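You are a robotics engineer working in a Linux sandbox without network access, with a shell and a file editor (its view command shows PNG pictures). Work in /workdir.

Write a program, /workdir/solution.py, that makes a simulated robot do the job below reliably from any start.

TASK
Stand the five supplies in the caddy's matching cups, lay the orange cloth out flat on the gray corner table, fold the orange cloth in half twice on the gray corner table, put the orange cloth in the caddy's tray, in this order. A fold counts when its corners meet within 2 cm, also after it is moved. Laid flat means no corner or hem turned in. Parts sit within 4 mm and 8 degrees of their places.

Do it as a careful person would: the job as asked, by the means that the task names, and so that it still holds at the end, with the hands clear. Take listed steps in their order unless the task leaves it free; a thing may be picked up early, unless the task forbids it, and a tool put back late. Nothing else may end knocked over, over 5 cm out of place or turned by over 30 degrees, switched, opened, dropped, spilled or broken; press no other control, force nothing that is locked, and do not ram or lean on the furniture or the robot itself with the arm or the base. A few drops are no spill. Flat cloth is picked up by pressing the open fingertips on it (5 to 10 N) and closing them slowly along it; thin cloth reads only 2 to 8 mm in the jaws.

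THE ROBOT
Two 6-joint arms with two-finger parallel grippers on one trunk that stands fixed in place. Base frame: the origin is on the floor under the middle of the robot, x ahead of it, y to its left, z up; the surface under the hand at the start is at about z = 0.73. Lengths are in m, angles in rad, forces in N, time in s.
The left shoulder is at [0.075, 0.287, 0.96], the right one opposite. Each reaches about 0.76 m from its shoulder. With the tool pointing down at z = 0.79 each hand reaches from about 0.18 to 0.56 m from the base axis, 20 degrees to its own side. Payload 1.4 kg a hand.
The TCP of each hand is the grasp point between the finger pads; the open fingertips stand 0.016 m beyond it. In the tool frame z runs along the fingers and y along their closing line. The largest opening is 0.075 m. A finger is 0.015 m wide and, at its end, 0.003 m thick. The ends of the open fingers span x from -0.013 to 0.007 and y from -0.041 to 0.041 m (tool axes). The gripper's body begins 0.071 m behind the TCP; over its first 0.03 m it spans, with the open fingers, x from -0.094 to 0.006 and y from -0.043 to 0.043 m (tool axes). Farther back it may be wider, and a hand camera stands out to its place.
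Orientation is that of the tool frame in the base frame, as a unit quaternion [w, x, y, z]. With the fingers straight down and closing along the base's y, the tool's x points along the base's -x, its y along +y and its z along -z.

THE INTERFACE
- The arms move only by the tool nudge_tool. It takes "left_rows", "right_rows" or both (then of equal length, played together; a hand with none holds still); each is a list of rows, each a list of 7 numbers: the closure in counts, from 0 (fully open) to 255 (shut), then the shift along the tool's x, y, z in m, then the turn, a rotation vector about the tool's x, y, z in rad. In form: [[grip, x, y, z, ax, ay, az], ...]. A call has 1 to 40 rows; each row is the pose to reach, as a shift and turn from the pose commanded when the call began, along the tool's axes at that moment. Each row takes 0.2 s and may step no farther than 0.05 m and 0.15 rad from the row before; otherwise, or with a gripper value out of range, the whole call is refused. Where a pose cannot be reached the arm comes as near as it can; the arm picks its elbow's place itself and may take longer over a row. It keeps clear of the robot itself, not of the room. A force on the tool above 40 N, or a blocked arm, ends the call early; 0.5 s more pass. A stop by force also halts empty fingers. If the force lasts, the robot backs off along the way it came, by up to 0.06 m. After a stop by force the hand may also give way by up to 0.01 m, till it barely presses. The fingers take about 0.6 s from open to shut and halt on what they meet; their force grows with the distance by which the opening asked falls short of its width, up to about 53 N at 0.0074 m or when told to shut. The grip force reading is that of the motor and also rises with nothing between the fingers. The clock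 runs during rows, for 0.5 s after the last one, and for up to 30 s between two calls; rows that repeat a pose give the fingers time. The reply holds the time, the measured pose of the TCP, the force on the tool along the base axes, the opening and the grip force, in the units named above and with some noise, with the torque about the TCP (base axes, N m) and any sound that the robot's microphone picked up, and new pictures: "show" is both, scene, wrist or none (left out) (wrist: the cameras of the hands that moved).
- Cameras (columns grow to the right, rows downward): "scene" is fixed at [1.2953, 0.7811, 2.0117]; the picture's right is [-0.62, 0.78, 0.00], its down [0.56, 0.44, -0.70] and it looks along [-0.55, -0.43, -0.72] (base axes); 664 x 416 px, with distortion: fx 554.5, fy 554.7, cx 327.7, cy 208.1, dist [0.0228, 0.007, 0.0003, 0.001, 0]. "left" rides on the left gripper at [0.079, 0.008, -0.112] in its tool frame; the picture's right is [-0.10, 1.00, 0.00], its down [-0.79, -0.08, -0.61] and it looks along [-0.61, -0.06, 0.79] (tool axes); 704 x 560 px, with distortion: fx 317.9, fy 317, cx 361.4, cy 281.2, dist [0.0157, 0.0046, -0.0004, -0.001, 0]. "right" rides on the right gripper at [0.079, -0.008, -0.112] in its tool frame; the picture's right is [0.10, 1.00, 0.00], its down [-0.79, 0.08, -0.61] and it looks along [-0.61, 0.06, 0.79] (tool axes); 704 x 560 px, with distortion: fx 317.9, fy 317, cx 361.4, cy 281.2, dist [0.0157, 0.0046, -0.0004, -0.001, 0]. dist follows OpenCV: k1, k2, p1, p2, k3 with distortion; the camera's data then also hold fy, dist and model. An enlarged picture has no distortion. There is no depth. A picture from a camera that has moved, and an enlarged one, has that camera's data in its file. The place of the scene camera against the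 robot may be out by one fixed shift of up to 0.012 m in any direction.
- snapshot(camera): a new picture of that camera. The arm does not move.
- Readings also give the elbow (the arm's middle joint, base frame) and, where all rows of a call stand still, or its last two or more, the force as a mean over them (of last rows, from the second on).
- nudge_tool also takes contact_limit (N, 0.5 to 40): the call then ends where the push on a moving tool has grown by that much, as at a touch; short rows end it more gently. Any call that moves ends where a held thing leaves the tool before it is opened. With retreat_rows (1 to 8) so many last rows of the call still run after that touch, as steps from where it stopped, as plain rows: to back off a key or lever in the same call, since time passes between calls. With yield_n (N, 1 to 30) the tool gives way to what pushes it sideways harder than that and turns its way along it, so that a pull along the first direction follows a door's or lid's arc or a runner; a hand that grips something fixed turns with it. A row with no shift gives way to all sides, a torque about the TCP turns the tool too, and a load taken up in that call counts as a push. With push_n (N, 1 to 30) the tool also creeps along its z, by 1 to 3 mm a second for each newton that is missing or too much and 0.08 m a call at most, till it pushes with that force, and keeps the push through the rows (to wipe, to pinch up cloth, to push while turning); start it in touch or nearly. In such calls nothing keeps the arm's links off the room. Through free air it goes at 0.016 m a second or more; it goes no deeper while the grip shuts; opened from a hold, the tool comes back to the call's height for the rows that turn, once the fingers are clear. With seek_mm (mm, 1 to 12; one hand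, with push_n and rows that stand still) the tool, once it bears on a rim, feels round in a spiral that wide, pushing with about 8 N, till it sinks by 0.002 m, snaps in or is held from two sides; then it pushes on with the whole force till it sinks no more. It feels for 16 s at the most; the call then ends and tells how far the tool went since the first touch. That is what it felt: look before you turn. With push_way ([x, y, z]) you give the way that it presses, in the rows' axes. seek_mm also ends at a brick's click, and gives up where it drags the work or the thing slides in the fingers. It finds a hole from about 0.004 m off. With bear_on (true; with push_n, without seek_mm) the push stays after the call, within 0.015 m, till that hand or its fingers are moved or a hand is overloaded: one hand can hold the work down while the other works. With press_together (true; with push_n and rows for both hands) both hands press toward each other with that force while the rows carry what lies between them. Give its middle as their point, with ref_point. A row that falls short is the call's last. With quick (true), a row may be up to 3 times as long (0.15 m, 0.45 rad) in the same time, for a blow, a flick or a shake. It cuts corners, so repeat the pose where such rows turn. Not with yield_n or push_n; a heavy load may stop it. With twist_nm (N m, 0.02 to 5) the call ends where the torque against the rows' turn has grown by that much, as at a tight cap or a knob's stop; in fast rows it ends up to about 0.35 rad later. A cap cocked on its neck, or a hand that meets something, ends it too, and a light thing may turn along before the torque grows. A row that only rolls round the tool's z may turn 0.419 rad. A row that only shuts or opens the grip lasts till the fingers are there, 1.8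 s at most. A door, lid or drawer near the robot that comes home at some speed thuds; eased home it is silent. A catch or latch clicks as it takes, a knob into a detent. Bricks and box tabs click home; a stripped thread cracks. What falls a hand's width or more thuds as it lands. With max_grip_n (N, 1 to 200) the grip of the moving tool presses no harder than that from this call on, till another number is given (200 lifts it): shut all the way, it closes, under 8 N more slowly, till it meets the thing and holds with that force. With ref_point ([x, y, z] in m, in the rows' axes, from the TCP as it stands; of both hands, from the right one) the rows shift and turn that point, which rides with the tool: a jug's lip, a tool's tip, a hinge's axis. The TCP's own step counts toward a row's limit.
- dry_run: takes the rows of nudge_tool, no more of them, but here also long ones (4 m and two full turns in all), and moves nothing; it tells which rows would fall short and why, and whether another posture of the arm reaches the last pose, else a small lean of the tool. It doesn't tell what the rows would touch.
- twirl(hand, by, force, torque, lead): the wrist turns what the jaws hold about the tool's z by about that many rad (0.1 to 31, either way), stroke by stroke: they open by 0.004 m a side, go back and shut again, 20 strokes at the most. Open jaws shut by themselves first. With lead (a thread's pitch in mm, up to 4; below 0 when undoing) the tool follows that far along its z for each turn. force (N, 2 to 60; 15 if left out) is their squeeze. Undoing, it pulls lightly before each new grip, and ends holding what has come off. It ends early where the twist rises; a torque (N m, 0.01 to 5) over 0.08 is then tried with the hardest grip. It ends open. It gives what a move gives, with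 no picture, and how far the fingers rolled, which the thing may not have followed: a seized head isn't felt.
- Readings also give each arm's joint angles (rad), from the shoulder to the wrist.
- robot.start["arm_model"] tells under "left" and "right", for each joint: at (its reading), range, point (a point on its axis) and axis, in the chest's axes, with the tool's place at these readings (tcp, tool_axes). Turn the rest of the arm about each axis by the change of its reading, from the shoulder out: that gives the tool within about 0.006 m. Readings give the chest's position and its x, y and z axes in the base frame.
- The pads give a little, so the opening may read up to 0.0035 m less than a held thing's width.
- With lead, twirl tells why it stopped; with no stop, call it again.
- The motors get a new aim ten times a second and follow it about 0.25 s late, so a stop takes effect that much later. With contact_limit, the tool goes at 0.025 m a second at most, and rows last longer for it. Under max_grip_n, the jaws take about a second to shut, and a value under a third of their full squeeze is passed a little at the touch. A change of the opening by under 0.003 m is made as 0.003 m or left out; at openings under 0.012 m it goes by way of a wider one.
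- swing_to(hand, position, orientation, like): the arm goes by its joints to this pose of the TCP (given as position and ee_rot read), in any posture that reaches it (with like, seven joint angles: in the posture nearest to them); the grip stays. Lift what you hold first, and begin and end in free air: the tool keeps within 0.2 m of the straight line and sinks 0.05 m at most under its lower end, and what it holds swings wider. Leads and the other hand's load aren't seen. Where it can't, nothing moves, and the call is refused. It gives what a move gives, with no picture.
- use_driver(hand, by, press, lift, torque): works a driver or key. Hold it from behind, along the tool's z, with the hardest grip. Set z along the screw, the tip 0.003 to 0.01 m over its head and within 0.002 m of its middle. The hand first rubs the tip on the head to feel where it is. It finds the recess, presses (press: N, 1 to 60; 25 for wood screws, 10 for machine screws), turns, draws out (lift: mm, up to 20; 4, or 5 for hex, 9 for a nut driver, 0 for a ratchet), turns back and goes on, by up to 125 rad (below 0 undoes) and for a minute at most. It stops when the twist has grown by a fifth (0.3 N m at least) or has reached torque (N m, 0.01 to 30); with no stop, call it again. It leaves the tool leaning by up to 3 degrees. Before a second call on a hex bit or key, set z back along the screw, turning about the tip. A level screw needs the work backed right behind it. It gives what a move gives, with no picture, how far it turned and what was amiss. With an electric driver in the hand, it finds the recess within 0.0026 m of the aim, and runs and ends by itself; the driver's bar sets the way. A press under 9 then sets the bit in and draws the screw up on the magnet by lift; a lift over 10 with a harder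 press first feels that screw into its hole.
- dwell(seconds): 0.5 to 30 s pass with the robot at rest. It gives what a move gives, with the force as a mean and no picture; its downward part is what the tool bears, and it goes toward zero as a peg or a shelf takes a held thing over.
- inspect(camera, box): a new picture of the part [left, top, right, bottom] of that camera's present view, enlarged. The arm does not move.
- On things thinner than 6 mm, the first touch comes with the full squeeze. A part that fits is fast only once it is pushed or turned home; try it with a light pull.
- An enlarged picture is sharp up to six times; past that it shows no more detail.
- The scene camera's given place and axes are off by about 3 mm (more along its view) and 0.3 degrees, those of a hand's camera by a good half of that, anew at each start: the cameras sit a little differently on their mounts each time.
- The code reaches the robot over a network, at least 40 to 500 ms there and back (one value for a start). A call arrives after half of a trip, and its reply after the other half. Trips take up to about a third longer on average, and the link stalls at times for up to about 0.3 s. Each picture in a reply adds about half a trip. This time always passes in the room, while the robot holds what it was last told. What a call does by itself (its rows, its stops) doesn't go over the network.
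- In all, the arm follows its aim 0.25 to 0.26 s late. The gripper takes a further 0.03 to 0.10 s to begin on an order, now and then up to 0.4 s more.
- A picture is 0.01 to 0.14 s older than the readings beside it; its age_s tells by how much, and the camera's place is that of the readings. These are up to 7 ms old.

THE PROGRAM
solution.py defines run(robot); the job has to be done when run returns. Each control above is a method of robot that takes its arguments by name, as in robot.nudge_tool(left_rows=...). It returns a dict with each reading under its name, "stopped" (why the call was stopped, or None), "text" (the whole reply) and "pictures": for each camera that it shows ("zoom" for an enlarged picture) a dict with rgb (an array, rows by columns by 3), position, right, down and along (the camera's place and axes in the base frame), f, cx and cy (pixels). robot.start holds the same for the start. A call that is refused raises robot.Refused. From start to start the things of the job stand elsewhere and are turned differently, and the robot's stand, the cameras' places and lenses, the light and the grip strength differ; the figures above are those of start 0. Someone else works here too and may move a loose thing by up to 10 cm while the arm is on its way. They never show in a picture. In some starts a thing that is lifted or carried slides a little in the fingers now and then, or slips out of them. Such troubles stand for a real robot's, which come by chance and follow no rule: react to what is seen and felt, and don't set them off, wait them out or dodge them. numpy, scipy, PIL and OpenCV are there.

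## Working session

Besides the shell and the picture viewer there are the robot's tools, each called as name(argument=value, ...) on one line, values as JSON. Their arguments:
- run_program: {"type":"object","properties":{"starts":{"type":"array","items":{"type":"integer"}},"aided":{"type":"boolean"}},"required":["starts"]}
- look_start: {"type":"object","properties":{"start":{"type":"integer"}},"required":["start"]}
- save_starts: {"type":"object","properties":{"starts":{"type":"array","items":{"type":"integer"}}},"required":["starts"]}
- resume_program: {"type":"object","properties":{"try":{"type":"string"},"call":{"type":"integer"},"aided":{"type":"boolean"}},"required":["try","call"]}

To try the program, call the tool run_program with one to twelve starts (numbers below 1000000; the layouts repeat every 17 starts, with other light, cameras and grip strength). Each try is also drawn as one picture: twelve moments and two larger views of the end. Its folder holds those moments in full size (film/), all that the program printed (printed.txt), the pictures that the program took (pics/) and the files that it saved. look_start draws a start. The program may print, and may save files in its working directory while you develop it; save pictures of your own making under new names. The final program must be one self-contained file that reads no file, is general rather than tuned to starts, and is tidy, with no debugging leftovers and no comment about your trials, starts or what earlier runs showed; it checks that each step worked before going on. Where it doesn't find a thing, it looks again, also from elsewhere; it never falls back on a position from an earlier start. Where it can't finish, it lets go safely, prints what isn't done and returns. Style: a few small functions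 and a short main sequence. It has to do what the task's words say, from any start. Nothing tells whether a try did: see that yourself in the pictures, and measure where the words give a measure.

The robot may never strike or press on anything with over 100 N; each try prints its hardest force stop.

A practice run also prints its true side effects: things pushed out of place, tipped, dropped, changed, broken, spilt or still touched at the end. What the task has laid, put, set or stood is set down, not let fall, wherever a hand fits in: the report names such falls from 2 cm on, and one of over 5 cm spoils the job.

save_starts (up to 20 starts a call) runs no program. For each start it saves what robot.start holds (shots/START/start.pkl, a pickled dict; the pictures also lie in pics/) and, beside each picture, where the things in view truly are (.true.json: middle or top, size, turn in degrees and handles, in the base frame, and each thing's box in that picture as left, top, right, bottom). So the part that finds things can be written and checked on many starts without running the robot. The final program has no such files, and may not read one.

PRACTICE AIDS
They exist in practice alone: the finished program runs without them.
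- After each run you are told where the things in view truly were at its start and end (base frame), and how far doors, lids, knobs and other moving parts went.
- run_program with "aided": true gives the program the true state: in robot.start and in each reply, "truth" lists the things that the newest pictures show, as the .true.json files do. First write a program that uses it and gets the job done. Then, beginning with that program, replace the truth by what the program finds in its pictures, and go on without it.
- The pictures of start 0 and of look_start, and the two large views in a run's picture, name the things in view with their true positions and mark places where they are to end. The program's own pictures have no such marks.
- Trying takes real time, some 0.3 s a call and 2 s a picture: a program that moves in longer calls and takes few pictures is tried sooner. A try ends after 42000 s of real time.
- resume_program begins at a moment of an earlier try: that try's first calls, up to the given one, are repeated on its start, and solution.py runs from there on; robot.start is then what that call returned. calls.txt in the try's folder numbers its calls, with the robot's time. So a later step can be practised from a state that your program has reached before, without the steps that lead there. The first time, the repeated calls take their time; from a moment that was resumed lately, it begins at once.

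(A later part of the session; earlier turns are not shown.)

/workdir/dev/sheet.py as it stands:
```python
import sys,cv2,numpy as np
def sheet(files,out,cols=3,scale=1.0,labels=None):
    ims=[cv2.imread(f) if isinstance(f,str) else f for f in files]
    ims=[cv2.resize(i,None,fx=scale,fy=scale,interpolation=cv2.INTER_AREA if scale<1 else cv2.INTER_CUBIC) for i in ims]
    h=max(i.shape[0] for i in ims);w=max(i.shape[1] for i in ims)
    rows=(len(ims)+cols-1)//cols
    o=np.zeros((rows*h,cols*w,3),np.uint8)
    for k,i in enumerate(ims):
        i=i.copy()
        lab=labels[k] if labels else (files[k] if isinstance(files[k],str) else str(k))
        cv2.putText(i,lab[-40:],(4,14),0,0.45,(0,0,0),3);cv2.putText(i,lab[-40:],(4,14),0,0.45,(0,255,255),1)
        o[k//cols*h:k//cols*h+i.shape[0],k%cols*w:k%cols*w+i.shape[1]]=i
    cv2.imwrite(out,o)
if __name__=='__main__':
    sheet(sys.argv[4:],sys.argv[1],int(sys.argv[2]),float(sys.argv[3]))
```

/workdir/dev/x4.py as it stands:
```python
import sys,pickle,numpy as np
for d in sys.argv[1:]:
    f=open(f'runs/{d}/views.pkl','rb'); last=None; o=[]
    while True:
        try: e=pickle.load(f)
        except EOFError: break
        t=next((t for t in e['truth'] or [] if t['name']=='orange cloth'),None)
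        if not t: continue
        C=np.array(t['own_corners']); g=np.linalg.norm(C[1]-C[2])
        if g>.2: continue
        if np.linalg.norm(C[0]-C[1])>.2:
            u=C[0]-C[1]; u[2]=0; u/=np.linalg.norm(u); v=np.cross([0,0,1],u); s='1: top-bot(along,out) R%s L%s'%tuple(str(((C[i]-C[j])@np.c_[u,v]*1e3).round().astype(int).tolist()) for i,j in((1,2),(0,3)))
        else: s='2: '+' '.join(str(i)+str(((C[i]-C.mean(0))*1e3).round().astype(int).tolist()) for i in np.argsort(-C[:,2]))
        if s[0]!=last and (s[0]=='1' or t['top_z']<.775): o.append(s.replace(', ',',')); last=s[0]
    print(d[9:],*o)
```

run_program(starts=[4,25,51,56,61,69,72,81,87,97,109,117], aided=true)

```text
start 4: the program ran to its end; ended at 512 s after 429 calls; force stops 0; side effects: none; picture: runs/019_start4/film.png
truly, at the start (base frame, m): green caddy middle [0.433, -0.077, 0.742], turned -71.0 degrees; alcohol bottle middle [0.362, -0.584, 0.748], turned 0.0 degrees; glue stick middle [0.442, -0.556, 0.743], turned -178.0 degrees; grease jar middle [0.257, -0.513, 0.758], turned 166.0 degrees; needle tube middle [0.36, -0.433, 0.773], turned -87.0 degrees; oil bottle middle [0.433, -0.389, 0.771], turned -87.0 degrees; orange cloth middle [0.574, 0.335, 0.731], its own corners [[0.425, 0.499, 0.731], [0.411, 0.197, 0.731], [0.714, 0.177, 0.731], [0.728, 0.479, 0.733]], 100% lying open; gray corner table top [0.491, -0.12, 0.73], turned -90.0 degrees; caddy's tray top [0.4, -0.088, 0.734], turned -71.0 degrees; supplies board middle [0.361, -0.433, 0.736], turned -87.0 degrees; teal t-shirt middle [0.564, -0.625, 0.772], its own corners (two of the hem, then the upper outer ends) [[0.469, -0.635, 0.732], [0.586, -0.613, 0.731], [0.47, -0.7, 0.74], [0.488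, -0.562, 0.733]], the middle of its top edge [0.648, -0.678, 0.74], 11% lying open
truly, at the end (base frame, m): green caddy middle [0.433, -0.077, 0.742], turned -71.0 degrees; alcohol bottle middle [0.503, 0.035, 0.781], turned 20.0 degrees; glue stick middle [0.518, -0.009, 0.776], turned -126.0 degrees; grease jar middle [0.534, -0.055, 0.756], turned 152.0 degrees; needle tube middle [0.548, -0.099, 0.771], turned 24.0 degrees; oil bottle middle [0.559, -0.13, 0.769], turned -74.0 degrees; orange cloth middle [0.574, 0.335, 0.731], its own corners [[0.425, 0.499, 0.731], [0.411, 0.197, 0.731], [0.714, 0.177, 0.731], [0.728, 0.479, 0.733]], 100% lying open; gray corner table top [0.491, -0.12, 0.73], turned -90.0 degrees; caddy's tray top [0.4, -0.088, 0.734], turned -71.0 degrees; supplies board middle [0.357, -0.432, 0.736], turned -86.0 degrees; teal t-shirt middle [0.564, -0.625, 0.772], its own corners (two of the hem, then the upper outer ends) [[0.469, -0.635, 0.732], [0.586, -0.613, 0.731], [0.469, -0.7, 0.74], [0.487, -0.562, 0.732]], the middle of its top edge [0.648, -0.678, 0.74], 11% lying open

start 25: the program ran to its end; ended at 416 s after 290 calls; force stops 0; side effects: none; picture: runs/019_start25/film.png
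truly, at the start (base frame, m): green caddy middle [0.349, -0.195, 0.742], turned -96.0 degrees; alcohol bottle middle [0.386, -0.565, 0.783], turned 32.0 degrees; glue stick middle [0.22, -0.447, 0.778], turned -90.0 degrees; grease jar middle [0.182, -0.56, 0.758], turned 28.0 degrees; needle tube middle [0.295, -0.487, 0.773], turned -90.0 degrees; oil bottle middle [0.295, -0.611, 0.74], turned 4.0 degrees; orange cloth middle [0.526, 0.305, 0.73], its own corners [[0.389, 0.48, 0.731], [0.354, 0.179, 0.731], [0.655, 0.138, 0.731], [0.662, 0.41, 0.674]], 100% lying open; gray corner table top [0.42, -0.191, 0.73], turned -90.0 degrees; caddy's tray top [0.315, -0.191, 0.734], turned -96.0 degrees; supplies board middle [0.295, -0.487, 0.736], turned -90.0 degrees; teal t-shirt middle [0.493, -0.696, 0.772], its own corners (two of the hem, then the upper outer ends) [[0.398, -0.706, 0.732], [0.515, -0.683, 0.731], [0.399, -0.77, 0.74], [0.417, -0.633, 0.733]], the middle of its top edge [0.577, -0.749, 0.74], 11% lying open
truly, at the end (base frame, m): green caddy middle [0.349, -0.195, 0.742], turned -96.0 degrees; alcohol bottle middle [0.46, -0.123, 0.781], turned 77.0 degrees; glue stick middle [0.454, -0.169, 0.776], turned -133.0 degrees; grease jar middle [0.45, -0.218, 0.756], turned 11.0 degrees; needle tube middle [0.444, -0.263, 0.771], turned -116.0 degrees; oil bottle middle [0.441, -0.297, 0.769], turned -153.0 degrees; orange cloth middle [0.526, 0.305, 0.73], its own corners [[0.389, 0.48, 0.731], [0.354, 0.179, 0.731], [0.655, 0.138, 0.731], [0.662, 0.41, 0.674]], 100% lying open; gray corner table top [0.42, -0.191, 0.73], turned -90.0 degrees; caddy's tray top [0.315, -0.191, 0.734], turned -96.0 degrees; supplies board middle [0.294, -0.486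, 0.736], turned -90.0 degrees; teal t-shirt middle [0.493, -0.696, 0.772], its own corners (two of the hem, then the upper outer ends) [[0.398, -0.706, 0.732], [0.515, -0.683, 0.731], [0.399, -0.77, 0.74], [0.417, -0.633, 0.733]], the middle of its top edge [0.577, -0.749, 0.74], 11% lying open

start 51: the program ran to its end; ended at 291 s after 183 calls; force stops 0; side effects: none; picture: runs/019_start51/film.png
truly, at the start (base frame, m): green caddy middle [0.383, -0.144, 0.742], turned -97.0 degrees; alcohol bottle middle [0.412, -0.538, 0.748], turned -1.0 degrees; glue stick middle [0.354, -0.466, 0.778], turned -104.0 degrees; grease jar middle [0.279, -0.436, 0.758], turned -84.0 degrees; needle tube middle [0.349, -0.388, 0.773], turned -84.0 degrees; oil bottle middle [0.42, -0.341, 0.771], turned -84.0 degrees; orange cloth middle [0.554, 0.382, 0.731], its own corners [[0.41, 0.551, 0.731], [0.387, 0.249, 0.731], [0.689, 0.22, 0.731], [0.709, 0.519, 0.714]], 100% lying open; gray corner table top [0.456, -0.085, 0.73], turned -90.0 degrees; caddy's tray top [0.348, -0.14, 0.734], turned -97.0 degrees; supplies board middle [0.349, -0.388, 0.736], turned -84.0 degrees; teal t-shirt middle [0.529, -0.59, 0.772], its own corners (two of the hem, then the upper outer ends) [[0.434, -0.6, 0.732], [0.55, -0.577, 0.731], [0.434, -0.664, 0.74], [0.452, -0.527, 0.733]], the middle of its top edge [0.613, -0.642, 0.74], 11% lying open
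truly, at the end (base frame, m): green caddy middle [0.383, -0.144, 0.742], turned -97.0 degrees; alcohol bottle middle [0.412, -0.538, 0.748], turned -1.0 degrees; glue stick middle [0.354, -0.466, 0.778], turned -104.0 degrees; grease jar middle [0.279, -0.436, 0.758], turned -84.0 degrees; needle tube middle [0.349, -0.388, 0.773], turned -84.0 degrees; oil bottle middle [0.42, -0.341, 0.771], turned -84.0 degrees; orange cloth middle [0.311, -0.105, 0.747], its own corners [[0.388, -0.171, 0.735], [0.205, -0.017, 0.744], [0.385, -0.136, 0.741], [0.379, -0.208, 0.735]], 35% lying open; gray corner table top [0.456, -0.085, 0.73], turned -90.0 degrees; caddy's tray top [0.348, -0.14, 0.734], turned -97.0 degrees; supplies board middle [0.349, -0.388, 0.736], turned -84.0 degrees; teal t-shirt middle [0.529, -0.59, 0.772], its own corners (two of the hem, then the upper outer ends) [[0.434, -0.6, 0.732], [0.55, -0.577, 0.731], [0.434, -0.664, 0.74], [0.452, -0.527, 0.733]], the middle of its top edge [0.613, -0.642, 0.74], 11% lying open

start 56: the program ran to its end; ended at 316 s after 186 calls; force stops 0; side effects: none; picture: runs/019_start56/film.png
truly, at the start (base frame, m): green caddy middle [0.367, -0.172, 0.742], turned -87.0 degrees; alcohol bottle middle [0.51, -0.393, 0.748], turned -82.0 degrees; glue stick middle [0.253, -0.408, 0.778], turned -87.0 degrees; grease jar middle [0.258, -0.488, 0.758], turned -87.0 degrees; needle tube middle [0.33, -0.444, 0.773], turned -87.0 degrees; oil bottle middle [0.318, -0.507, 0.771], turned 61.0 degrees; orange cloth middle [0.467, 0.307, 0.731], its own corners [[0.262, 0.392, 0.731], [0.379, 0.113, 0.731], [0.661, 0.224, 0.731], [0.545, 0.503, 0.733]], 100% lying open; gray corner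 table top [0.456, -0.156, 0.73], turned -90.0 degrees; caddy's tray top [0.332, -0.174, 0.734], turned -87.0 degrees; supplies board middle [0.33, -0.444, 0.736], turned -87.0 degrees; teal t-shirt middle [0.529, -0.661, 0.772], its own corners (two of the hem, then the upper outer ends) [[0.434, -0.671, 0.732], [0.55, -0.648, 0.731], [0.434, -0.735, 0.74], [0.452, -0.597, 0.733]], the middle of its top edge [0.613, -0.713, 0.74], 11% lying open
truly, at the end (base frame, m): green caddy middle [0.367, -0.172, 0.742], turned -87.0 degrees; alcohol bottle middle [0.51, -0.393, 0.748], turned -82.0 degrees; glue stick middle [0.253, -0.408, 0.778], turned -87.0 degrees; grease jar middle [0.258, -0.488, 0.758], turned -87.0 degrees; needle tube middle [0.33, -0.444, 0.773], turned -87.0 degrees; oil bottle middle [0.318, -0.507, 0.771], turned 61.0 degrees; orange cloth middle [0.295, -0.127, 0.748], its own corners [[0.401, -0.171, 0.738], [0.218, -0.057, 0.757], [0.175, -0.109, 0.731], [0.378, -0.23, 0.735]], 38% lying open; gray corner table top [0.456, -0.156, 0.73], turned -90.0 degrees; caddy's tray top [0.332, -0.174, 0.734], turned -87.0 degrees; supplies board middle [0.33, -0.444, 0.736], turned -87.0 degrees; teal t-shirt middle [0.529, -0.661, 0.772], its own corners (two of the hem, then the upper outer ends) [[0.434, -0.671, 0.732], [0.55, -0.648, 0.731], [0.434, -0.735, 0.74], [0.452, -0.597, 0.733]], the middle of its top edge [0.613, -0.713, 0.74], 11% lying open

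start 61: the program ran to its end; ended at 340 s after 181 calls; force stops 0; side effects: none; picture: runs/019_start61/film.png
truly, at the start (base frame, m): green caddy middle [0.381, -0.235, 0.742], turned -94.0 degrees; alcohol bottle middle [0.399, -0.608, 0.748], turned 179.0 degrees; glue stick middle [0.19, -0.554, 0.772], turned 122.0 degrees; grease jar middle [0.282, -0.534, 0.758], turned 28.0 degrees; needle tube middle [0.325, -0.455, 0.773], turned -90.0 degrees; oil bottle middle [0.452, -0.471, 0.765], turned 20.0 degrees; orange cloth middle [0.47, 0.351, 0.731], its own corners [[0.298, 0.491, 0.731], [0.33, 0.19, 0.731], [0.633, 0.217, 0.731], [0.6, 0.517, 0.733]], 100% lying open; gray corner table top [0.456, -0.156, 0.73], turned -90.0 degrees; caddy's tray top [0.346, -0.233, 0.734], turned -94.0 degrees; supplies board middle [0.325, -0.455, 0.736], turned -90.0 degrees; teal t-shirt middle [0.529, -0.661, 0.772], its own corners (two of the hem, then the upper outer ends) [[0.434, -0.671, 0.732], [0.55, -0.648, 0.731], [0.434, -0.735, 0.74], [0.452, -0.597, 0.733]], the middle of its top edge [0.613, -0.713, 0.74], 11% lying open
truly, at the end (base frame, m): green caddy middle [0.381, -0.235, 0.742], turned -94.0 degrees; alcohol bottle middle [0.399, -0.608, 0.748], turned 179.0 degrees; glue stick middle [0.19, -0.554, 0.772], turned 122.0 degrees; grease jar middle [0.282, -0.534, 0.758], turned 28.0 degrees; needle tube middle [0.325, -0.455, 0.773], turned -90.0 degrees; oil bottle middle [0.452, -0.471, 0.765], turned 20.0 degrees; orange cloth middle [0.296, -0.205, 0.748], its own corners [[0.413, -0.191, 0.735], [0.229, -0.122, 0.749], [0.25, -0.164, 0.742], [0.376, -0.285, 0.735]], 34% lying open; gray corner table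 top [0.456, -0.156, 0.73], turned -90.0 degrees; caddy's tray top [0.346, -0.233, 0.734], turned -94.0 degrees; supplies board middle [0.325, -0.455, 0.736], turned -90.0 degrees; teal t-shirt middle [0.529, -0.661, 0.772], its own corners (two of the hem, then the upper outer ends) [[0.434, -0.671, 0.732], [0.55, -0.648, 0.731], [0.434, -0.735, 0.74], [0.452, -0.597, 0.733]], the middle of its top edge [0.613, -0.713, 0.74], 11% lying open

start 69: the program ran to its end; ended at 288 s after 186 calls; force stops 0; side effects: none; picture: runs/019_start69/film.png
truly, at the start (base frame, m): green caddy middle [0.437, -0.204, 0.742], turned -76.0 degrees; alcohol bottle middle [0.362, -0.483, 0.783], turned -87.0 degrees; glue stick middle [0.363, -0.407, 0.778], turned -93.0 degrees; grease jar middle [0.413, -0.549, 0.756], turned -146.0 degrees; needle tube middle [0.436, -0.451, 0.773], turned -93.0 degrees; oil bottle middle [0.513, -0.415, 0.771], turned -93.0 degrees; orange cloth middle [0.563, 0.342, 0.731], its own corners [[0.365, 0.441, 0.731], [0.461, 0.155, 0.731], [0.751, 0.246, 0.731], [0.655, 0.532, 0.733]], 100% lying open; gray corner table top [0.526, -0.156, 0.73], turned -90.0 degrees; caddy's tray top [0.403, -0.212, 0.734], turned -76.0 degrees; supplies board middle [0.436, -0.451, 0.736], turned -93.0 degrees; teal t-shirt middle [0.6, -0.661, 0.772], its own corners (two of the hem, then the upper outer ends) [[0.504, -0.671, 0.732], [0.621, -0.648, 0.731], [0.505, -0.735, 0.74], [0.523, -0.597, 0.733]], the middle of its top edge [0.683, -0.713, 0.74], 11% lying open
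truly, at the end (base frame, m): green caddy middle [0.437, -0.204, 0.742], turned -76.0 degrees; alcohol bottle middle [0.362, -0.483, 0.783], turned -87.0 degrees; glue stick middle [0.363, -0.407, 0.778], turned -93.0 degrees; grease jar middle [0.413, -0.549, 0.756], turned -146.0 degrees; needle tube middle [0.436, -0.451, 0.773], turned -93.0 degrees; oil bottle middle [0.513, -0.415, 0.771], turned -93.0 degrees; orange cloth middle [0.452, -0.17, 0.755], its own corners [[0.412, -0.063, 0.731], [0.463, -0.159, 0.777], [0.463, -0.16, 0.743], [0.446, -0.039, 0.731]], 27% lying open; gray corner table top [0.526, -0.156, 0.73], turned -90.0 degrees; caddy's tray top [0.403, -0.212, 0.734], turned -76.0 degrees; supplies board middle [0.436, -0.451, 0.736], turned -93.0 degrees

start 72: the program ran to its end; ended at 309 s after 172 calls; force stops 1, the hardest at 56 N; side effects: none; picture: runs/019_start72/film.png
truly, at the start (base frame, m): green caddy middle [0.433, -0.077, 0.742], turned -71.0 degrees; alcohol bottle middle [0.362, -0.584, 0.748], turned 0.0 degrees; glue stick middle [0.442, -0.556, 0.743], turned -178.0 degrees; grease jar middle [0.257, -0.513, 0.758], turned 166.0 degrees; needle tube middle [0.36, -0.433, 0.773], turned -87.0 degrees; oil bottle middle [0.433, -0.389, 0.771], turned -87.0 degrees; orange cloth middle [0.574, 0.335, 0.731], its own corners [[0.425, 0.499, 0.731], [0.411, 0.197, 0.731], [0.714, 0.177, 0.731], [0.728, 0.479, 0.733]], 100% lying open; gray corner table top [0.491, -0.12, 0.73], turned -90.0 degrees; caddy's tray top [0.4, -0.088, 0.734], turned -71.0 degrees; supplies board middle [0.361, -0.433, 0.736], turned -87.0 degrees
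truly, at the end (base frame, m): green caddy middle [0.433, -0.077, 0.742], turned -71.0 degrees; alcohol bottle middle [0.362, -0.584, 0.748], turned 0.0 degrees; glue stick middle [0.442, -0.556, 0.743], turned -178.0 degrees; grease jar middle [0.257, -0.513, 0.758], turned 166.0 degrees; needle tube middle [0.36, -0.433, 0.773], turned -87.0 degrees; oil bottle middle [0.433, -0.389, 0.771], turned -87.0 degrees; orange cloth middle [0.328, 0.269, 0.739], its own corners [[0.281, 0.358, 0.733], [0.288, 0.305, 0.744], [0.286, 0.323, 0.737], [0.226, 0.355, 0.733]], 31% lying open; gray corner table top [0.491, -0.12, 0.73], turned -90.0 degrees; caddy's tray top [0.4, -0.088, 0.734], turned -71.0 degrees; supplies board middle [0.361, -0.433, 0.736], turned -87.0 degrees; teal t-shirt middle [0.564, -0.625, 0.772], its own corners (two of the hem, then the upper outer ends) [[0.469, -0.635, 0.732], [0.586, -0.613, 0.731], [0.47, -0.7, 0.74], [0.488, -0.562, 0.733]], the middle of its top edge [0.648, -0.678, 0.74], 11% lying open
ended Failed('the cloth is out of reach')

start 81: the program ran to its end; ended at 59 s after 35 calls; force stops 0; side effects: none; picture: runs/019_start81/film.png
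truly, at the start (base frame, m): green caddy middle [0.367, -0.285, 0.742], turned -89.0 degrees; alcohol bottle middle [0.394, -0.625, 0.777], turned 161.0 degrees; glue stick middle [0.289, -0.628, 0.772], turned 164.0 degrees; grease jar middle [0.463, -0.501, 0.758], turned -62.0 degrees; needle tube middle [0.348, -0.511, 0.773], turned -95.0 degrees; oil bottle middle [0.492, -0.6, 0.74], turned 85.0 degrees; orange cloth middle [0.539, 0.247, 0.731], its own corners [[0.405, 0.424, 0.731], [0.364, 0.125, 0.731], [0.664, 0.077, 0.731], [0.704, 0.376, 0.723]], 100% lying open; gray corner table top [0.456, -0.226, 0.73], turned -90.0 degrees; caddy's tray top [0.332, -0.285, 0.734], turned -89.0 degrees; supplies board middle [0.348, -0.511, 0.736], turned -95.0 degrees
truly, at the end (base frame, m): green caddy middle [0.367, -0.285, 0.742], turned -89.0 degrees; alcohol bottle middle [0.394, -0.625, 0.777], turned 161.0 degrees; glue stick middle [0.289, -0.628, 0.772], turned 164.0 degrees; grease jar middle [0.463, -0.501, 0.758], turned -62.0 degrees; needle tube middle [0.348, -0.511, 0.773], turned -95.0 degrees; oil bottle middle [0.492, -0.6, 0.74], turned 85.0 degrees; orange cloth middle [0.539, 0.247, 0.731], its own corners [[0.405, 0.424, 0.731], [0.364, 0.125, 0.731], [0.664, 0.077, 0.731], [0.704, 0.376, 0.723]], 100% lying open; gray corner table top [0.456, -0.226, 0.73], turned -90.0 degrees; caddy's tray top [0.332, -0.285, 0.734], turned -89.0 degrees; supplies board middle [0.348, -0.511, 0.736], turned -95.0 degrees
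ended Failed('the cloth is out of reach')

start 87: the program ran to its end; ended at 329 s after 194 calls; force stops 0; side effects: none; picture: runs/019_start87/film.png
truly, at the start (base frame, m): green caddy middle [0.367, -0.24, 0.742], turned -72.0 degrees; alcohol bottle middle [0.32, -0.617, 0.783], turned 25.0 degrees; glue stick middle [0.296, -0.568, 0.778], turned 34.0 degrees; grease jar middle [0.224, -0.615, 0.756], turned 144.0 degrees; needle tube middle [0.34, -0.543, 0.773], turned -102.0 degrees; oil bottle middle [0.422, -0.52, 0.771], turned -102.0 degrees; orange cloth middle [0.479, 0.28, 0.731], its own corners [[0.323, 0.438, 0.731], [0.322, 0.136, 0.731], [0.626, 0.129, 0.731], [0.626, 0.431, 0.733]], 100% lying open; gray corner table top [0.456, -0.226, 0.73], turned -90.0 degrees; caddy's tray top [0.333, -0.251, 0.734], turned -72.0 degrees; supplies board middle [0.34, -0.543, 0.736], turned -102.0 degrees
truly, at the end (base frame, m): green caddy middle [0.367, -0.24, 0.742], turned -72.0 degrees; alcohol bottle middle [0.32, -0.617, 0.783], turned 25.0 degrees; glue stick middle [0.296, -0.568, 0.778], turned 34.0 degrees; grease jar middle [0.224, -0.615, 0.756], turned 144.0 degrees; needle tube middle [0.34, -0.543, 0.773], turned -102.0 degrees; oil bottle middle [0.422, -0.52, 0.771], turned -102.0 degrees; orange cloth middle [0.291, -0.237, 0.746], its own corners [[0.385, -0.192, 0.738], [0.199, -0.129, 0.745], [0.39, -0.269, 0.735], [0.393, -0.31, 0.735]], 35% lying open; gray corner table top [0.456, -0.226, 0.73], turned -90.0 degrees; caddy's tray top [0.333, -0.251, 0.734], turned -72.0 degrees; supplies board middle [0.34, -0.543, 0.736], turned -102.0 degrees

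start 97: the program ran to its end; ended at 276 s after 182 calls; force stops 0; side effects: none; picture: runs/019_start97/film.png
truly, at the start (base frame, m): green caddy middle [0.464, -0.186, 0.742], turned -77.0 degrees; alcohol bottle middle [0.369, -0.441, 0.783], turned -170.0 degrees; glue stick middle [0.429, -0.555, 0.778], turned 1.0 degrees; grease jar middle [0.289, -0.508, 0.758], turned 99.0 degrees; needle tube middle [0.414, -0.47, 0.773], turned -107.0 degrees; oil bottle middle [0.358, -0.53, 0.771], turned 106.0 degrees; orange cloth middle [0.534, 0.31, 0.731], its own corners [[0.38, 0.469, 0.731], [0.376, 0.167, 0.731], [0.679, 0.157, 0.731], [0.683, 0.459, 0.733]], 100% lying open; gray corner table top [0.526, -0.156, 0.73], turned -90.0 degrees; caddy's tray top [0.43, -0.194, 0.734], turned -77.0 degrees; supplies board middle [0.414, -0.47, 0.736], turned -107.0 degrees; teal t-shirt middle [0.6, -0.661, 0.772], its own corners (two of the hem, then the upper outer ends) [[0.504, -0.671, 0.732], [0.621, -0.648, 0.731], [0.505, -0.735, 0.74], [0.523, -0.597, 0.733]], the middle of its top edge [0.683, -0.713, 0.74], 11% lying open
truly, at the end (base frame, m): green caddy middle [0.464, -0.186, 0.742], turned -77.0 degrees; alcohol bottle middle [0.369, -0.441, 0.783], turned -170.0 degrees; glue stick middle [0.429, -0.555, 0.778], turned 1.0 degrees; grease jar middle [0.289, -0.508, 0.758], turned 99.0 degrees; needle tube middle [0.414, -0.47, 0.773], turned -107.0 degrees; oil bottle middle [0.358, -0.53, 0.771], turned 106.0 degrees; orange cloth middle [0.386, -0.186, 0.748], its own corners [[0.461, -0.189, 0.735], [0.344, -0.113, 0.763], [0.267, -0.186, 0.731], [0.491, -0.238, 0.735]], 33% lying open; gray corner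 table top [0.526, -0.156, 0.73], turned -90.0 degrees; caddy's tray top [0.43, -0.194, 0.734], turned -77.0 degrees; supplies board middle [0.414, -0.47, 0.736], turned -107.0 degrees

start 109: the program ran to its end; ended at 282 s after 171 calls; force stops 0; side effects: bed cloth is still touched; picture: runs/019_start109/film.png
truly, at the start (base frame, m): green caddy middle [0.366, -0.118, 0.742], turned -70.0 degrees; alcohol bottle middle [0.396, -0.557, 0.777], turned -10.0 degrees; glue stick middle [0.458, -0.519, 0.778], turned -8.0 degrees; grease jar middle [0.238, -0.557, 0.752], turned 30.0 degrees; needle tube middle [0.364, -0.444, 0.773], turned -102.0 degrees; oil bottle middle [0.344, -0.509, 0.771], turned -2.0 degrees; orange cloth middle [0.465, 0.316, 0.731], its own corners [[0.301, 0.465, 0.731], [0.315, 0.163, 0.731], [0.619, 0.172, 0.731], [0.604, 0.474, 0.733]], 100% lying open; gray corner table top [0.456, -0.156, 0.73], turned -90.0 degrees; caddy's tray top [0.333, -0.13, 0.734], turned -70.0 degrees; supplies board middle [0.364, -0.444, 0.736], turned -102.0 degrees; teal t-shirt middle [0.529, -0.661, 0.772], its own corners (two of the hem, then the upper outer ends) [[0.434, -0.671, 0.732], [0.55, -0.648, 0.731], [0.434, -0.735, 0.74], [0.452, -0.597, 0.733]], the middle of its top edge [0.613, -0.713, 0.74], 11% lying open
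truly, at the end (base frame, m): green caddy middle [0.366, -0.118, 0.742], turned -70.0 degrees; alcohol bottle middle [0.396, -0.557, 0.777], turned -10.0 degrees; glue stick middle [0.458, -0.519, 0.778], turned -8.0 degrees; grease jar middle [0.238, -0.557, 0.752], turned 30.0 degrees; needle tube middle [0.364, -0.444, 0.773], turned -102.0 degrees; oil bottle middle [0.344, -0.509, 0.771], turned -2.0 degrees; orange cloth middle [0.279, 0.174, 0.751], its own corners [[0.227, 0.214, 0.731], [0.254, 0.217, 0.74], [0.224, 0.222, 0.736], [0.208, 0.218, 0.731]], 20% lying open; gray corner table top [0.456, -0.156, 0.73], turned -90.0 degrees; caddy's tray top [0.333, -0.13, 0.734], turned -70.0 degrees
ended Failed('missed')

start 117: the program ran to its end; ended at 371 s after 206 calls; force stops 2, the hardest at 49 N; side effects: none; picture: runs/019_start117/film.png
truly, at the start (base frame, m): green caddy middle [0.416, -0.181, 0.742], turned -91.0 degrees; alcohol bottle middle [0.561, -0.471, 0.748], turned -87.0 degrees; glue stick middle [0.414, -0.514, 0.772], turned -124.0 degrees; grease jar middle [0.304, -0.504, 0.756], turned 171.0 degrees; needle tube middle [0.376, -0.409, 0.773], turned -89.0 degrees; oil bottle middle [0.489, -0.403, 0.771], turned -82.0 degrees; orange cloth middle [0.515, 0.392, 0.731], its own corners [[0.349, 0.539, 0.731], [0.368, 0.237, 0.731], [0.671, 0.25, 0.731], [0.652, 0.551, 0.733]], 100% lying open; gray corner table top [0.491, -0.12, 0.73], turned -90.0 degrees; caddy's tray top [0.381, -0.181, 0.734], turned -91.0 degrees; supplies board middle [0.376, -0.409, 0.736], turned -89.0 degrees
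truly, at the end (base frame, m): green caddy middle [0.416, -0.181, 0.742], turned -91.0 degrees; alcohol bottle middle [0.561, -0.471, 0.748], turned -87.0 degrees; glue stick middle [0.414, -0.514, 0.772], turned -124.0 degrees; grease jar middle [0.304, -0.504, 0.756], turned 171.0 degrees; needle tube middle [0.376, -0.409, 0.773], turned -89.0 degrees; oil bottle middle [0.489, -0.403, 0.771], turned -82.0 degrees; orange cloth middle [0.426, -0.162, 0.754], its own corners [[0.423, -0.277, 0.735], [0.457, -0.048, 0.731], [0.403, -0.08, 0.767], [0.349, -0.134, 0.736]], 36% lying open; gray corner table top [0.491, -0.12, 0.73], turned -90.0 degrees; caddy's tray top [0.381, -0.181, 0.734], turned -91.0 degrees; supplies board middle [0.376, -0.409, 0.736], turned -89.0 degrees; teal t-shirt middle [0.564, -0.625, 0.772], its own corners (two of the hem, then the upper outer ends) [[0.469, -0.635, 0.732], [0.586, -0.613, 0.731], [0.47, -0.699, 0.74], [0.488, -0.562, 0.733]], the middle of its top edge [0.648, -0.678, 0.74], 11% lying open
```

```bash
cd /workdir
for s in 51 56 61 87 97 69 72 109 117; do echo "== $s"; grep -v "^[0-9]* slid" runs/019_start$s/log.txt | sed 's/ sides.*area/ A/' | cut -c1-190; done
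```

```text
== 51
111  take [[-5,-9],[4,1]] grips [[13,41],[9,43]] stops 0 [0.002,0.0024] span 283
119  meet [[28,-12],None] over 17 left [[1,1,7],[0,0,9]]
137 fold1 [296,303,42,41,312,292] [[-37,13,17],[-40,6,10]] 0.748
145 one A 0.0493 gaps [296,303,42,41,312,292] 0.748 mid [426,225] yaw 1
167 turned A 0.0496 gaps [292,296,43,41,307,286] 0.748 mid [513,141] yaw 3
209  take [[-5,-10],[2,1]] grips [[11,42],[10,40]] stops 0 [0.002,0.0099] span 136
219  meet [[44,-5],None] over 15 left [[0,0,4],[1,-2,8]]
227 fold2 [129,68,101,38,81,144] [(0,49,6,5),(2,-23,-33,4),(1,-70,57,-4),(3,45,-31,-4)] 0.771
236 two A 0.0279 gaps [129,68,101,38,81,144] 0.771 mid [437,172] yaw 5
273  take [[-6,-6],[-7,-6]] grips [[8,50],[12,46]] stops 0 [0.0024,0.0068] span 140
273 pinch3 [115,35,101,62,87,110] [(2,-10,-39,11),(0,51,25,5),(3,21,-29,-4),(1,-62,45,-13)] 0.769
291 tray [239,72,215,38,35,258] [[-180,119,3],[9,37,0]] 0.778
== 56
118  take [[-6,-1],[0,0]] grips [[12,40],[10,44]] stops 0 [0.0023,0.0023] span 274
128  meet [None,None] over 3 left [[-1,-1,5],[1,0,7]]
150 fold1 [297,303,77,77,319,300] [[-75,12,16],[-76,6,13]] 0.747
160 one A 0.0537 gaps [297,303,77,77,319,300] 0.747 mid [432,222] yaw 0
183 turned A 0.0537 gaps [289,286,78,78,309,287] 0.748 mid [520,143] yaw 1
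232  take [[-7,-2],[1,-2]] grips [[12,40],[8,42]] stops 0 [0.0021,0.0101] span 149
240  meet [None,None] over 5 left [[-1,-1,7],[0,0,7]]
250 fold2 [141,89,148,72,112,189] [(2,-36,-54,6),(0,51,18,5),(3,53,-54,-6),(1,-70,90,-7)] 0.759
258 two A 0.0333 gaps [141,89,148,72,112,189] 0.759 mid [433,170] yaw 1
295  take [[-3,0],[-10,-9]] grips [[6,48],[11,47]] stops 0 [0.0025,0.0034] span 148
295 pinch3 [134,63,145,65,112,152] [(0,49,19,27),(3,35,-38,-1),(2,-24,-61,-4),(1,-60,79,-23)] 0.784
315 tray [216,236,72,63,234,236] [[43,52,26],[23,59,3]] 0.774
== 61
124  take [[-3,-1],[0,2]] grips [[16,43],[11,41]] stops 1 [0.0024,0.0021] span 269
138  meet [[38,-35],None] over 35 left [[2,1,10],[0,0,4]]
147 fold1 [290,302,83,106,331,288] [[-81,22,3],[-106,8,4]] 0.752
158 one A 0.0476 gaps [290,302,83,106,331,288] 0.752 mid [446,210] yaw 4
184 turned A 0.0470 gaps [286,288,84,102,324,278] 0.751 mid [538,127] yaw 10
235  take [[-7,3],[0,-5]] grips [[17,44],[13,45]] stops 0 [0.0021,0.0028] span 93
246  meet [None,None] over 0 left [[0,1,4],[1,-1,4]]
260 fold2 [132,92,115,105,133,175] [(2,-43,-44,3),(0,62,39,1),(1,-67,69,-3),(3,47,-65,-3)] 0.764
271 two A 0.0293 gaps [132,92,115,105,133,175] 0.764 mid [440,186] yaw 6
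302  take [[-5,2],[-18,-15]] grips [[14,46],[11,45]] stops 0 [0.0021,0.0032] span 112
302 pinch3 [98,44,118,104,131,127] [(0,51,48,13),(3,18,-51,4),(2,-26,-57,-3),(1,-43,60,-12)] 0.78
339 tray [197,174,47,101,165,219] [[-21,42,7],[37,94,0]] 0.775
== 87
110  take [[-2,1],[-4,8]] grips [[14,44],[10,44]] stops 0 [0.0023,0.0012] span 278
121  meet [None,None] over 1 left [[0,2,2],[-1,0,1]]
130 fold1 [294,303,122,128,337,309] [[-122,14,4],[-128,5,0]] 0.753
140 one A 0.0496 gaps [294,303,122,128,337,309] 0.753 mid [447,227] yaw 4
164 turned A 0.0512 gaps [291,292,122,129,332,302] 0.754 mid [545,150] yaw 7
218  take [[-3,7],[-5,0]] grips [[18,48],[11,50]] stops 1 [0.0023,0.0031] span 105
230  meet [None,None] over 0 left [[1,3,2],[1,1,2]]
252 fold2 [137,124,121,124,178,176] [(1,-70,49,31),(2,-57,-65,-9),(3,67,-54,-10),(0,59,70,-12)] 0.785
262 two A 0.0269 gaps [137,124,121,124,178,176] 0.785 mid [454,187] yaw 10
273 MOVE False fell short
279 MOVE False None
296 MOVE False fell short
296  take [[0,16],[-20,-6]] grips [[8,50],[10,50]] stops 0 [0.0051,0.002] span 120
296 pinch3 [104,91,123,132,173,143] [(1,-48,44,33),(0,41,80,-9),(2,-42,-72,-10),(3,47,-52,-14)] 0.784
328 tray [196,41,237,118,77,265] [[-191,140,10],[-8,118,3]] 0.784
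== 97
101  take [[-3,2],[-2,0]] grips [[13,43],[11,43]] stops 0 [0.002,0.0024] span 269
110  meet [None,[42,1]] over 5 left [[0,1,7],[0,-1,8]]
124 fold1 [300,302,119,58,309,315] [[-119,6,4],[-58,0,3]] 0.751
133 one A 0.0442 gaps [300,302,119,58,309,315] 0.751 mid [441,229] yaw 0
156 turned A 0.0449 gaps [297,295,121,53,304,309] 0.75 mid [530,155] yaw 1
202  take [[-5,4],[1,2]] grips [[14,45],[11,47]] stops 0 [0.002,0.0036] span 111
213  meet [None,None] over 0 left [[0,1,4],[2,-1,5]]
222 fold2 [93,119,103,55,126,131] [(2,-69,-30,13),(0,50,11,-3),(1,-28,63,-4),(3,48,-44,-5)] 0.771
231 two A 0.0249 gaps [93,119,103,55,126,131] 0.771 mid [428,164] yaw 0
256  take [[1,6],[-9,-12]] grips [[13,50],[11,48]] stops 1 [0.0024,0.002] span 100
256 pinch3 [67,77,102,71,125,97] [(2,-61,-32,6),(3,16,-41,2),(1,-6,54,1),(0,52,20,-9)] 0.773
276 tray [142,229,110,57,194,194] [(1,-47,68,22),(0,70,-8,-6),(3,100,-56,-6),(2,-124,-5,-10)] 0.775
== 69
110  take [[-2,0],[-2,4]] grips [[14,43],[10,45]] stops 1 [0.0021,0.0018] span 273
130  meet [[24,-25],[-7,-24]] over 3 left [[0,1,8],[-1,-1,5]]
143 fold1 [296,302,24,38,299,302] [[24,3,4],[38,-2,2]] 0.758
153 one A 0.0478 gaps [296,302,24,38,299,302] 0.758 mid [340,212] yaw 6
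176 turned A 0.0454 gaps [294,302,23,39,298,301] 0.758 mid [400,145] yaw 0
203  take [[-2,15],[0,3]] grips [[11,45],[12,43]] stops 1 [0.0022,0.0015] span 107
221  meet [[16,29],[6,-7]] over 0 left [[1,-6,7],[2,3,6]]
230 fold2 [108,30,65,45,48,93] [(1,63,16,7),(3,-30,12,0),(2,-1,4,-3),(0,-33,-33,-4)] 0.773
239 two A 0.0228 gaps [108,30,65,45,48,93] 0.773 mid [329,157] yaw 10
267  take [[30,44],[3,3]] grips [[12,50],[11,47]] stops 1 [0.0122,0.0127] span 79
267 pinch3 [151,30,71,75,89,101] [[71,4,4],[-36,-66,3]] 0.787
288 tray [118,122,34,41,110,129] [(1,17,-54,32),(2,17,-55,-2),(0,-34,42,-14),(3,0,66,-14)] 0.785
== 72
118  take [[-3,2],[-6,1]] grips [[13,44],[11,42]] stops 0 [0.0021,0.0021] span 274
139  meet [[-3,-5],[-9,-4]] over 3 left [[0,-1,6],[-1,0,6]]
149 fold1 [289,302,25,21,294,297] [[25,5,2],[19,-8,4]] 0.748
160 one A 0.0497 gaps [289,302,25,21,294,297] 0.748 mid [318,289] yaw 1
185 turned A 0.0474 gaps [289,301,26,20,296,296] 0.748 mid [385,216] yaw 10
261  take [[-5,35],[-1,4]] grips [[15,46],[11,46]] stops 0 [0.0029,0.0021] span 99
285  meet [[15,34],None] over 0 left [[2,-1,12],[9,14,0]]
295 fold2 [54,68,19,55,35,80] [(1,18,-30,7),(2,16,-12,0),(0,11,23,-4),(3,-44,20,-4)] 0.77
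305 two A 0.0276 gaps [54,68,19,55,35,80] 0.77 mid [327,267] yaw -1
== 109
114  take [[-7,-3],[-1,5]] grips [[11,42],[12,41]] stops 0 [0.0022,0.0024] span 281
132  meet [[-2,-20],[-13,-19]] over 3 left [[0,0,7],[1,0,6]]
141 fold1 [296,303,37,28,305,297] [[36,9,7],[28,2,5]] 0.752
151 one A 0.0494 gaps [296,303,37,28,305,297] 0.752 mid [322,235] yaw 1
175 turned A 0.0483 gaps [295,303,37,28,305,296] 0.752 mid [400,172] yaw 0
201  take [[-6,24],[-3,3]] grips [[15,46],[10,43]] stops 0 [0.0038,0.0022] span 101
221  meet [[0,20],[-33,-2]] over 0 left [[-3,5,11],[-2,7,3]]
230 fold2 [19,10,28,17,13,35] [(1,15,-13,4),(2,-2,9,0),(0,-1,-5,-2),(3,-12,10,-2)] 0.77
240 two A 0.0217 gaps [19,10,28,17,13,35] 0.77 mid [295,191] yaw 14
251 MOVE False stopped in row 3 (left hand): the arm was blocked (arm near the robot's body); the commanded pose is now the measured one
256 MOVE False fell short
282  take [[1,9],[-5,-1]] grips [[-2,42],[-16,61]] stops 1 [0.0046,0.0] span 163
== 117
128  take [[-2,-2],[-7,7]] grips [[14,42],[13,40]] stops 1 [0.0022,0.0021] span 278
150  meet [[-32,-25],[-17,-30]] over 0 left [[0,0,6],[2,0,8]]
159 fold1 [292,297,56,41,313,283] [[55,10,6],[41,7,0]] 0.751
176 one A 0.0476 gaps [292,297,56,41,313,283] 0.751 mid [301,190] yaw -7
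210 turned A 0.0494 gaps [295,300,55,32,318,282] 0.75 mid [365,147] yaw 12
265  take [[-1,9],[-8,-5]] grips [[17,43],[26,45]] stops 0 [0.0054,0.0019] span 111
287  meet [[-9,13],[-26,2]] over 0 left [[-1,2,6],[3,-1,8]]
293 MOVE True fell short
297 fold2 [45,38,46,68,56,79] [(1,34,-14,3),(2,5,21,0),(3,-34,28,0),(0,-6,-35,-2)] 0.766
313 two A 0.0243 gaps [45,38,46,68,56,79] 0.766 mid [294,178] yaw -9
347 MOVE True fell short
347  take [[13,-3],[-7,-5]] grips [[18,48],[18,46]] stops 0 [0.0024,0.0034] span 79
347 pinch3 [39,23,41,53,70,34] [(3,-11,10,11),(2,-5,31,3),(1,17,-3,-5),(0,0,-38,-9)] 0.776
371 tray [231,82,72,161,200,138] [[54,32,-36],[74,-143,-1]] 0.787
```

```bash
cd /workdir; ls runs/019_start51/z*; python dev/sheet.py dev/s1.png 3 0.55 runs/019_start51/z*fold1*.jpg runs/019_start87/z*fold1*.jpg runs/019_start72/z*fold1*.jpg
```

```text
runs/019_start51/z01_slid[400,230].jpg
runs/019_start51/z02_fold1_over.jpg
runs/019_start51/z03_fold1_met.jpg
runs/019_start51/z04_fold1.jpg
runs/019_start51/z05_one.jpg
runs/019_start51/z06_turned.jpg
runs/019_start51/z07_slid[395,167].jpg
runs/019_start51/z08_fold2_over.jpg
runs/019_start51/z09_fold2_met.jpg
runs/019_start51/z10_fold2.jpg
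runs/019_start51/z11_two.jpg
runs/019_start51/z12_pinch3.jpg
runs/019_start51/z13_laid.jpg
runs/019_start51/z14_tray.jpg
```

View /workdir/dev/s1.png

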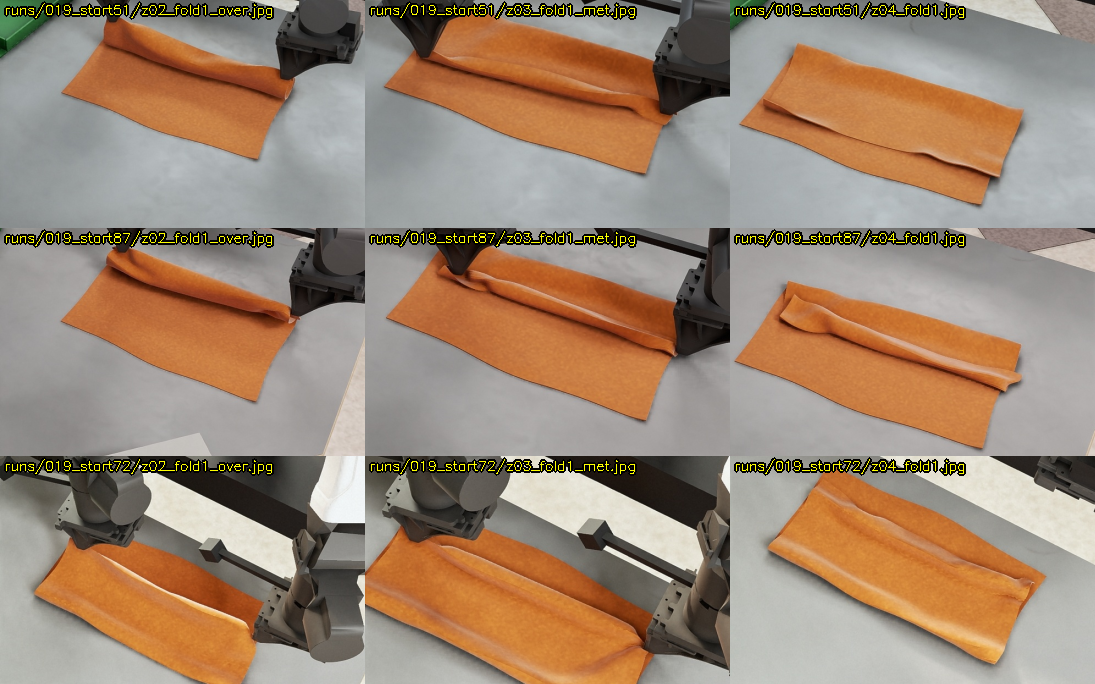

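```bash
cd /workdir; python dev/sheet.py dev/s1.png 4 0.47 $(for s in 109 72 69; do ls runs/019_start$s/z*turned.jpg runs/019_start$s/z*fold2*.jpg; done)
```

```text
(no output)
```

View /workdir/dev/s1.png

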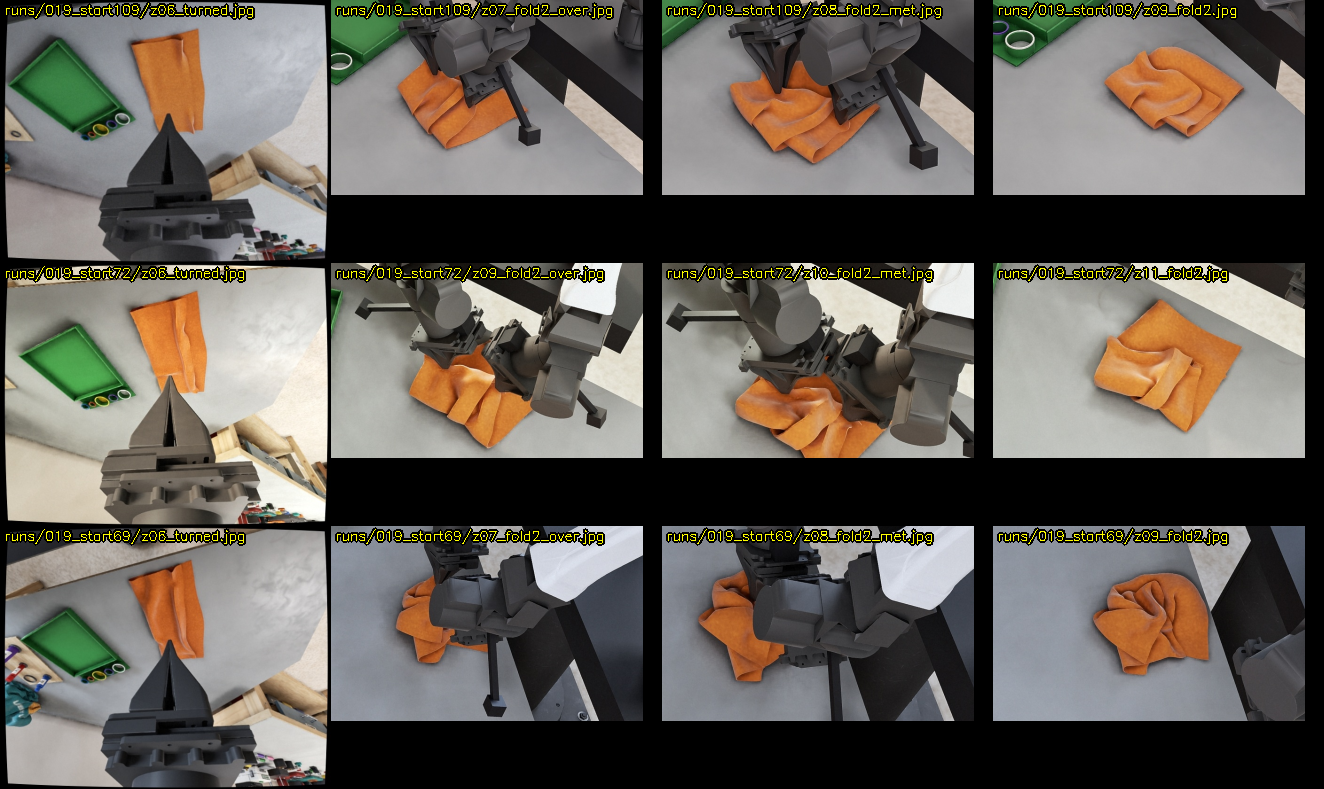

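```bash
cd /workdir; python dev/sheet.py dev/s1.png 6 0.33 $(for s in 102 122 141 165 189; do ls runs/018_start$s/z0[367]*.jpg runs/018_start$s/z09*.jpg runs/018_start$s/z1*.jpg; done); python dev/x4.py 018_start{102,106,122,126,141,165,183,189}; grep -h "^def\|fold\|pinch" dev/exp11.py | cut -c1-260 | head -30
```

```text
102 1: top-bot(along,out) R[10,11] L[11,5] 2: 3[8,18,5] 0[14,47,-2] 1[-4,-25,-2] 2[-17,-41,-2]
106 1: top-bot(along,out) R[8,8] L[10,3] 2: 1[19,0,3] 0[2,-12,-1] 2[-19,8,-1] 3[-1,4,-1]
122 1: top-bot(along,out) R[11,13] L[13,3] 2: 2[-14,-41,5] 1[14,29,0] 0[15,65,-2] 3[-16,-54,-3]
126 1: top-bot(along,out) R[5,3] L[6,3] 2: 1[-7,1,2] 2[-12,2,0] 0[19,5,-1] 3[1,-7,-1]
141 1: top-bot(along,out) R[11,9] L[13,3] 2: 2[-17,-34,1] 1[17,23,0] 3[-19,-26,0] 0[21,38,-1]
165 1: top-bot(along,out) R[7,10] L[9,4] 2: 1[-20,69,2] 0[-3,119,-1] 2[-38,-110,-1] 3[60,-79,-1]
183 1: top-bot(along,out) R[12,10] L[31,18] 2: 1[17,88,2] 0[19,94,0] 2[-57,-78,0] 3[20,-106,0]
189 1: top-bot(along,out) R[7,3] L[9,1] 2: 1[3,-7,2] 2[-7,-13,0] 3[0,2,-1] 0[5,18,-3]
def true_corners(rig):
def show_cloth(rig,cloth,name):
def truth_note(rig,name,c,rad=.2):
def _m(self,stops,**k):
def centred(rig,cloth,force,op=.04):
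    hold.pinch(op,force); E=hold.edges((-.125,.125)); ah=way(hold.heading-np.pi/2)
    log(' hover',*o,'pinched',[[None if c is None else mm((c-fingertip(a.pose))@ah) for c in e] for a,e in zip(hold.arms,E)],'off',[mm((fingertip(a.pose)-s)@ah) for a,s in zip(hold.arms,hold.spots)])
def place_cloth(rig,cloth,goal,yaw,within,name):
def swing(rig,pivot):
def run_cloth(robot,var):
    hold=centred(rig,cloth,(10,15)[var%2],(.04,.04,.055)[var%3]); mid=np.mean(hold.spots,0); truth_note(rig,'pinch2',mid)
    end=np.array([xe-.01,y0+.077,TABLE]); hold.lay(end,np.pi/2,way(0),.04); hold.release(way(0)*.005); park(rig,R,L); truth_note(rig,'fold2',end-[.07,0,0],.15)
        log('transfer',kind,arm.side,round(h+back,2),round(h2,2),out.round(1)); hold.approach(); hold.pinch(.04,12); truth_note(rig,'pinch3',spot,.15)
def run(robot):
```

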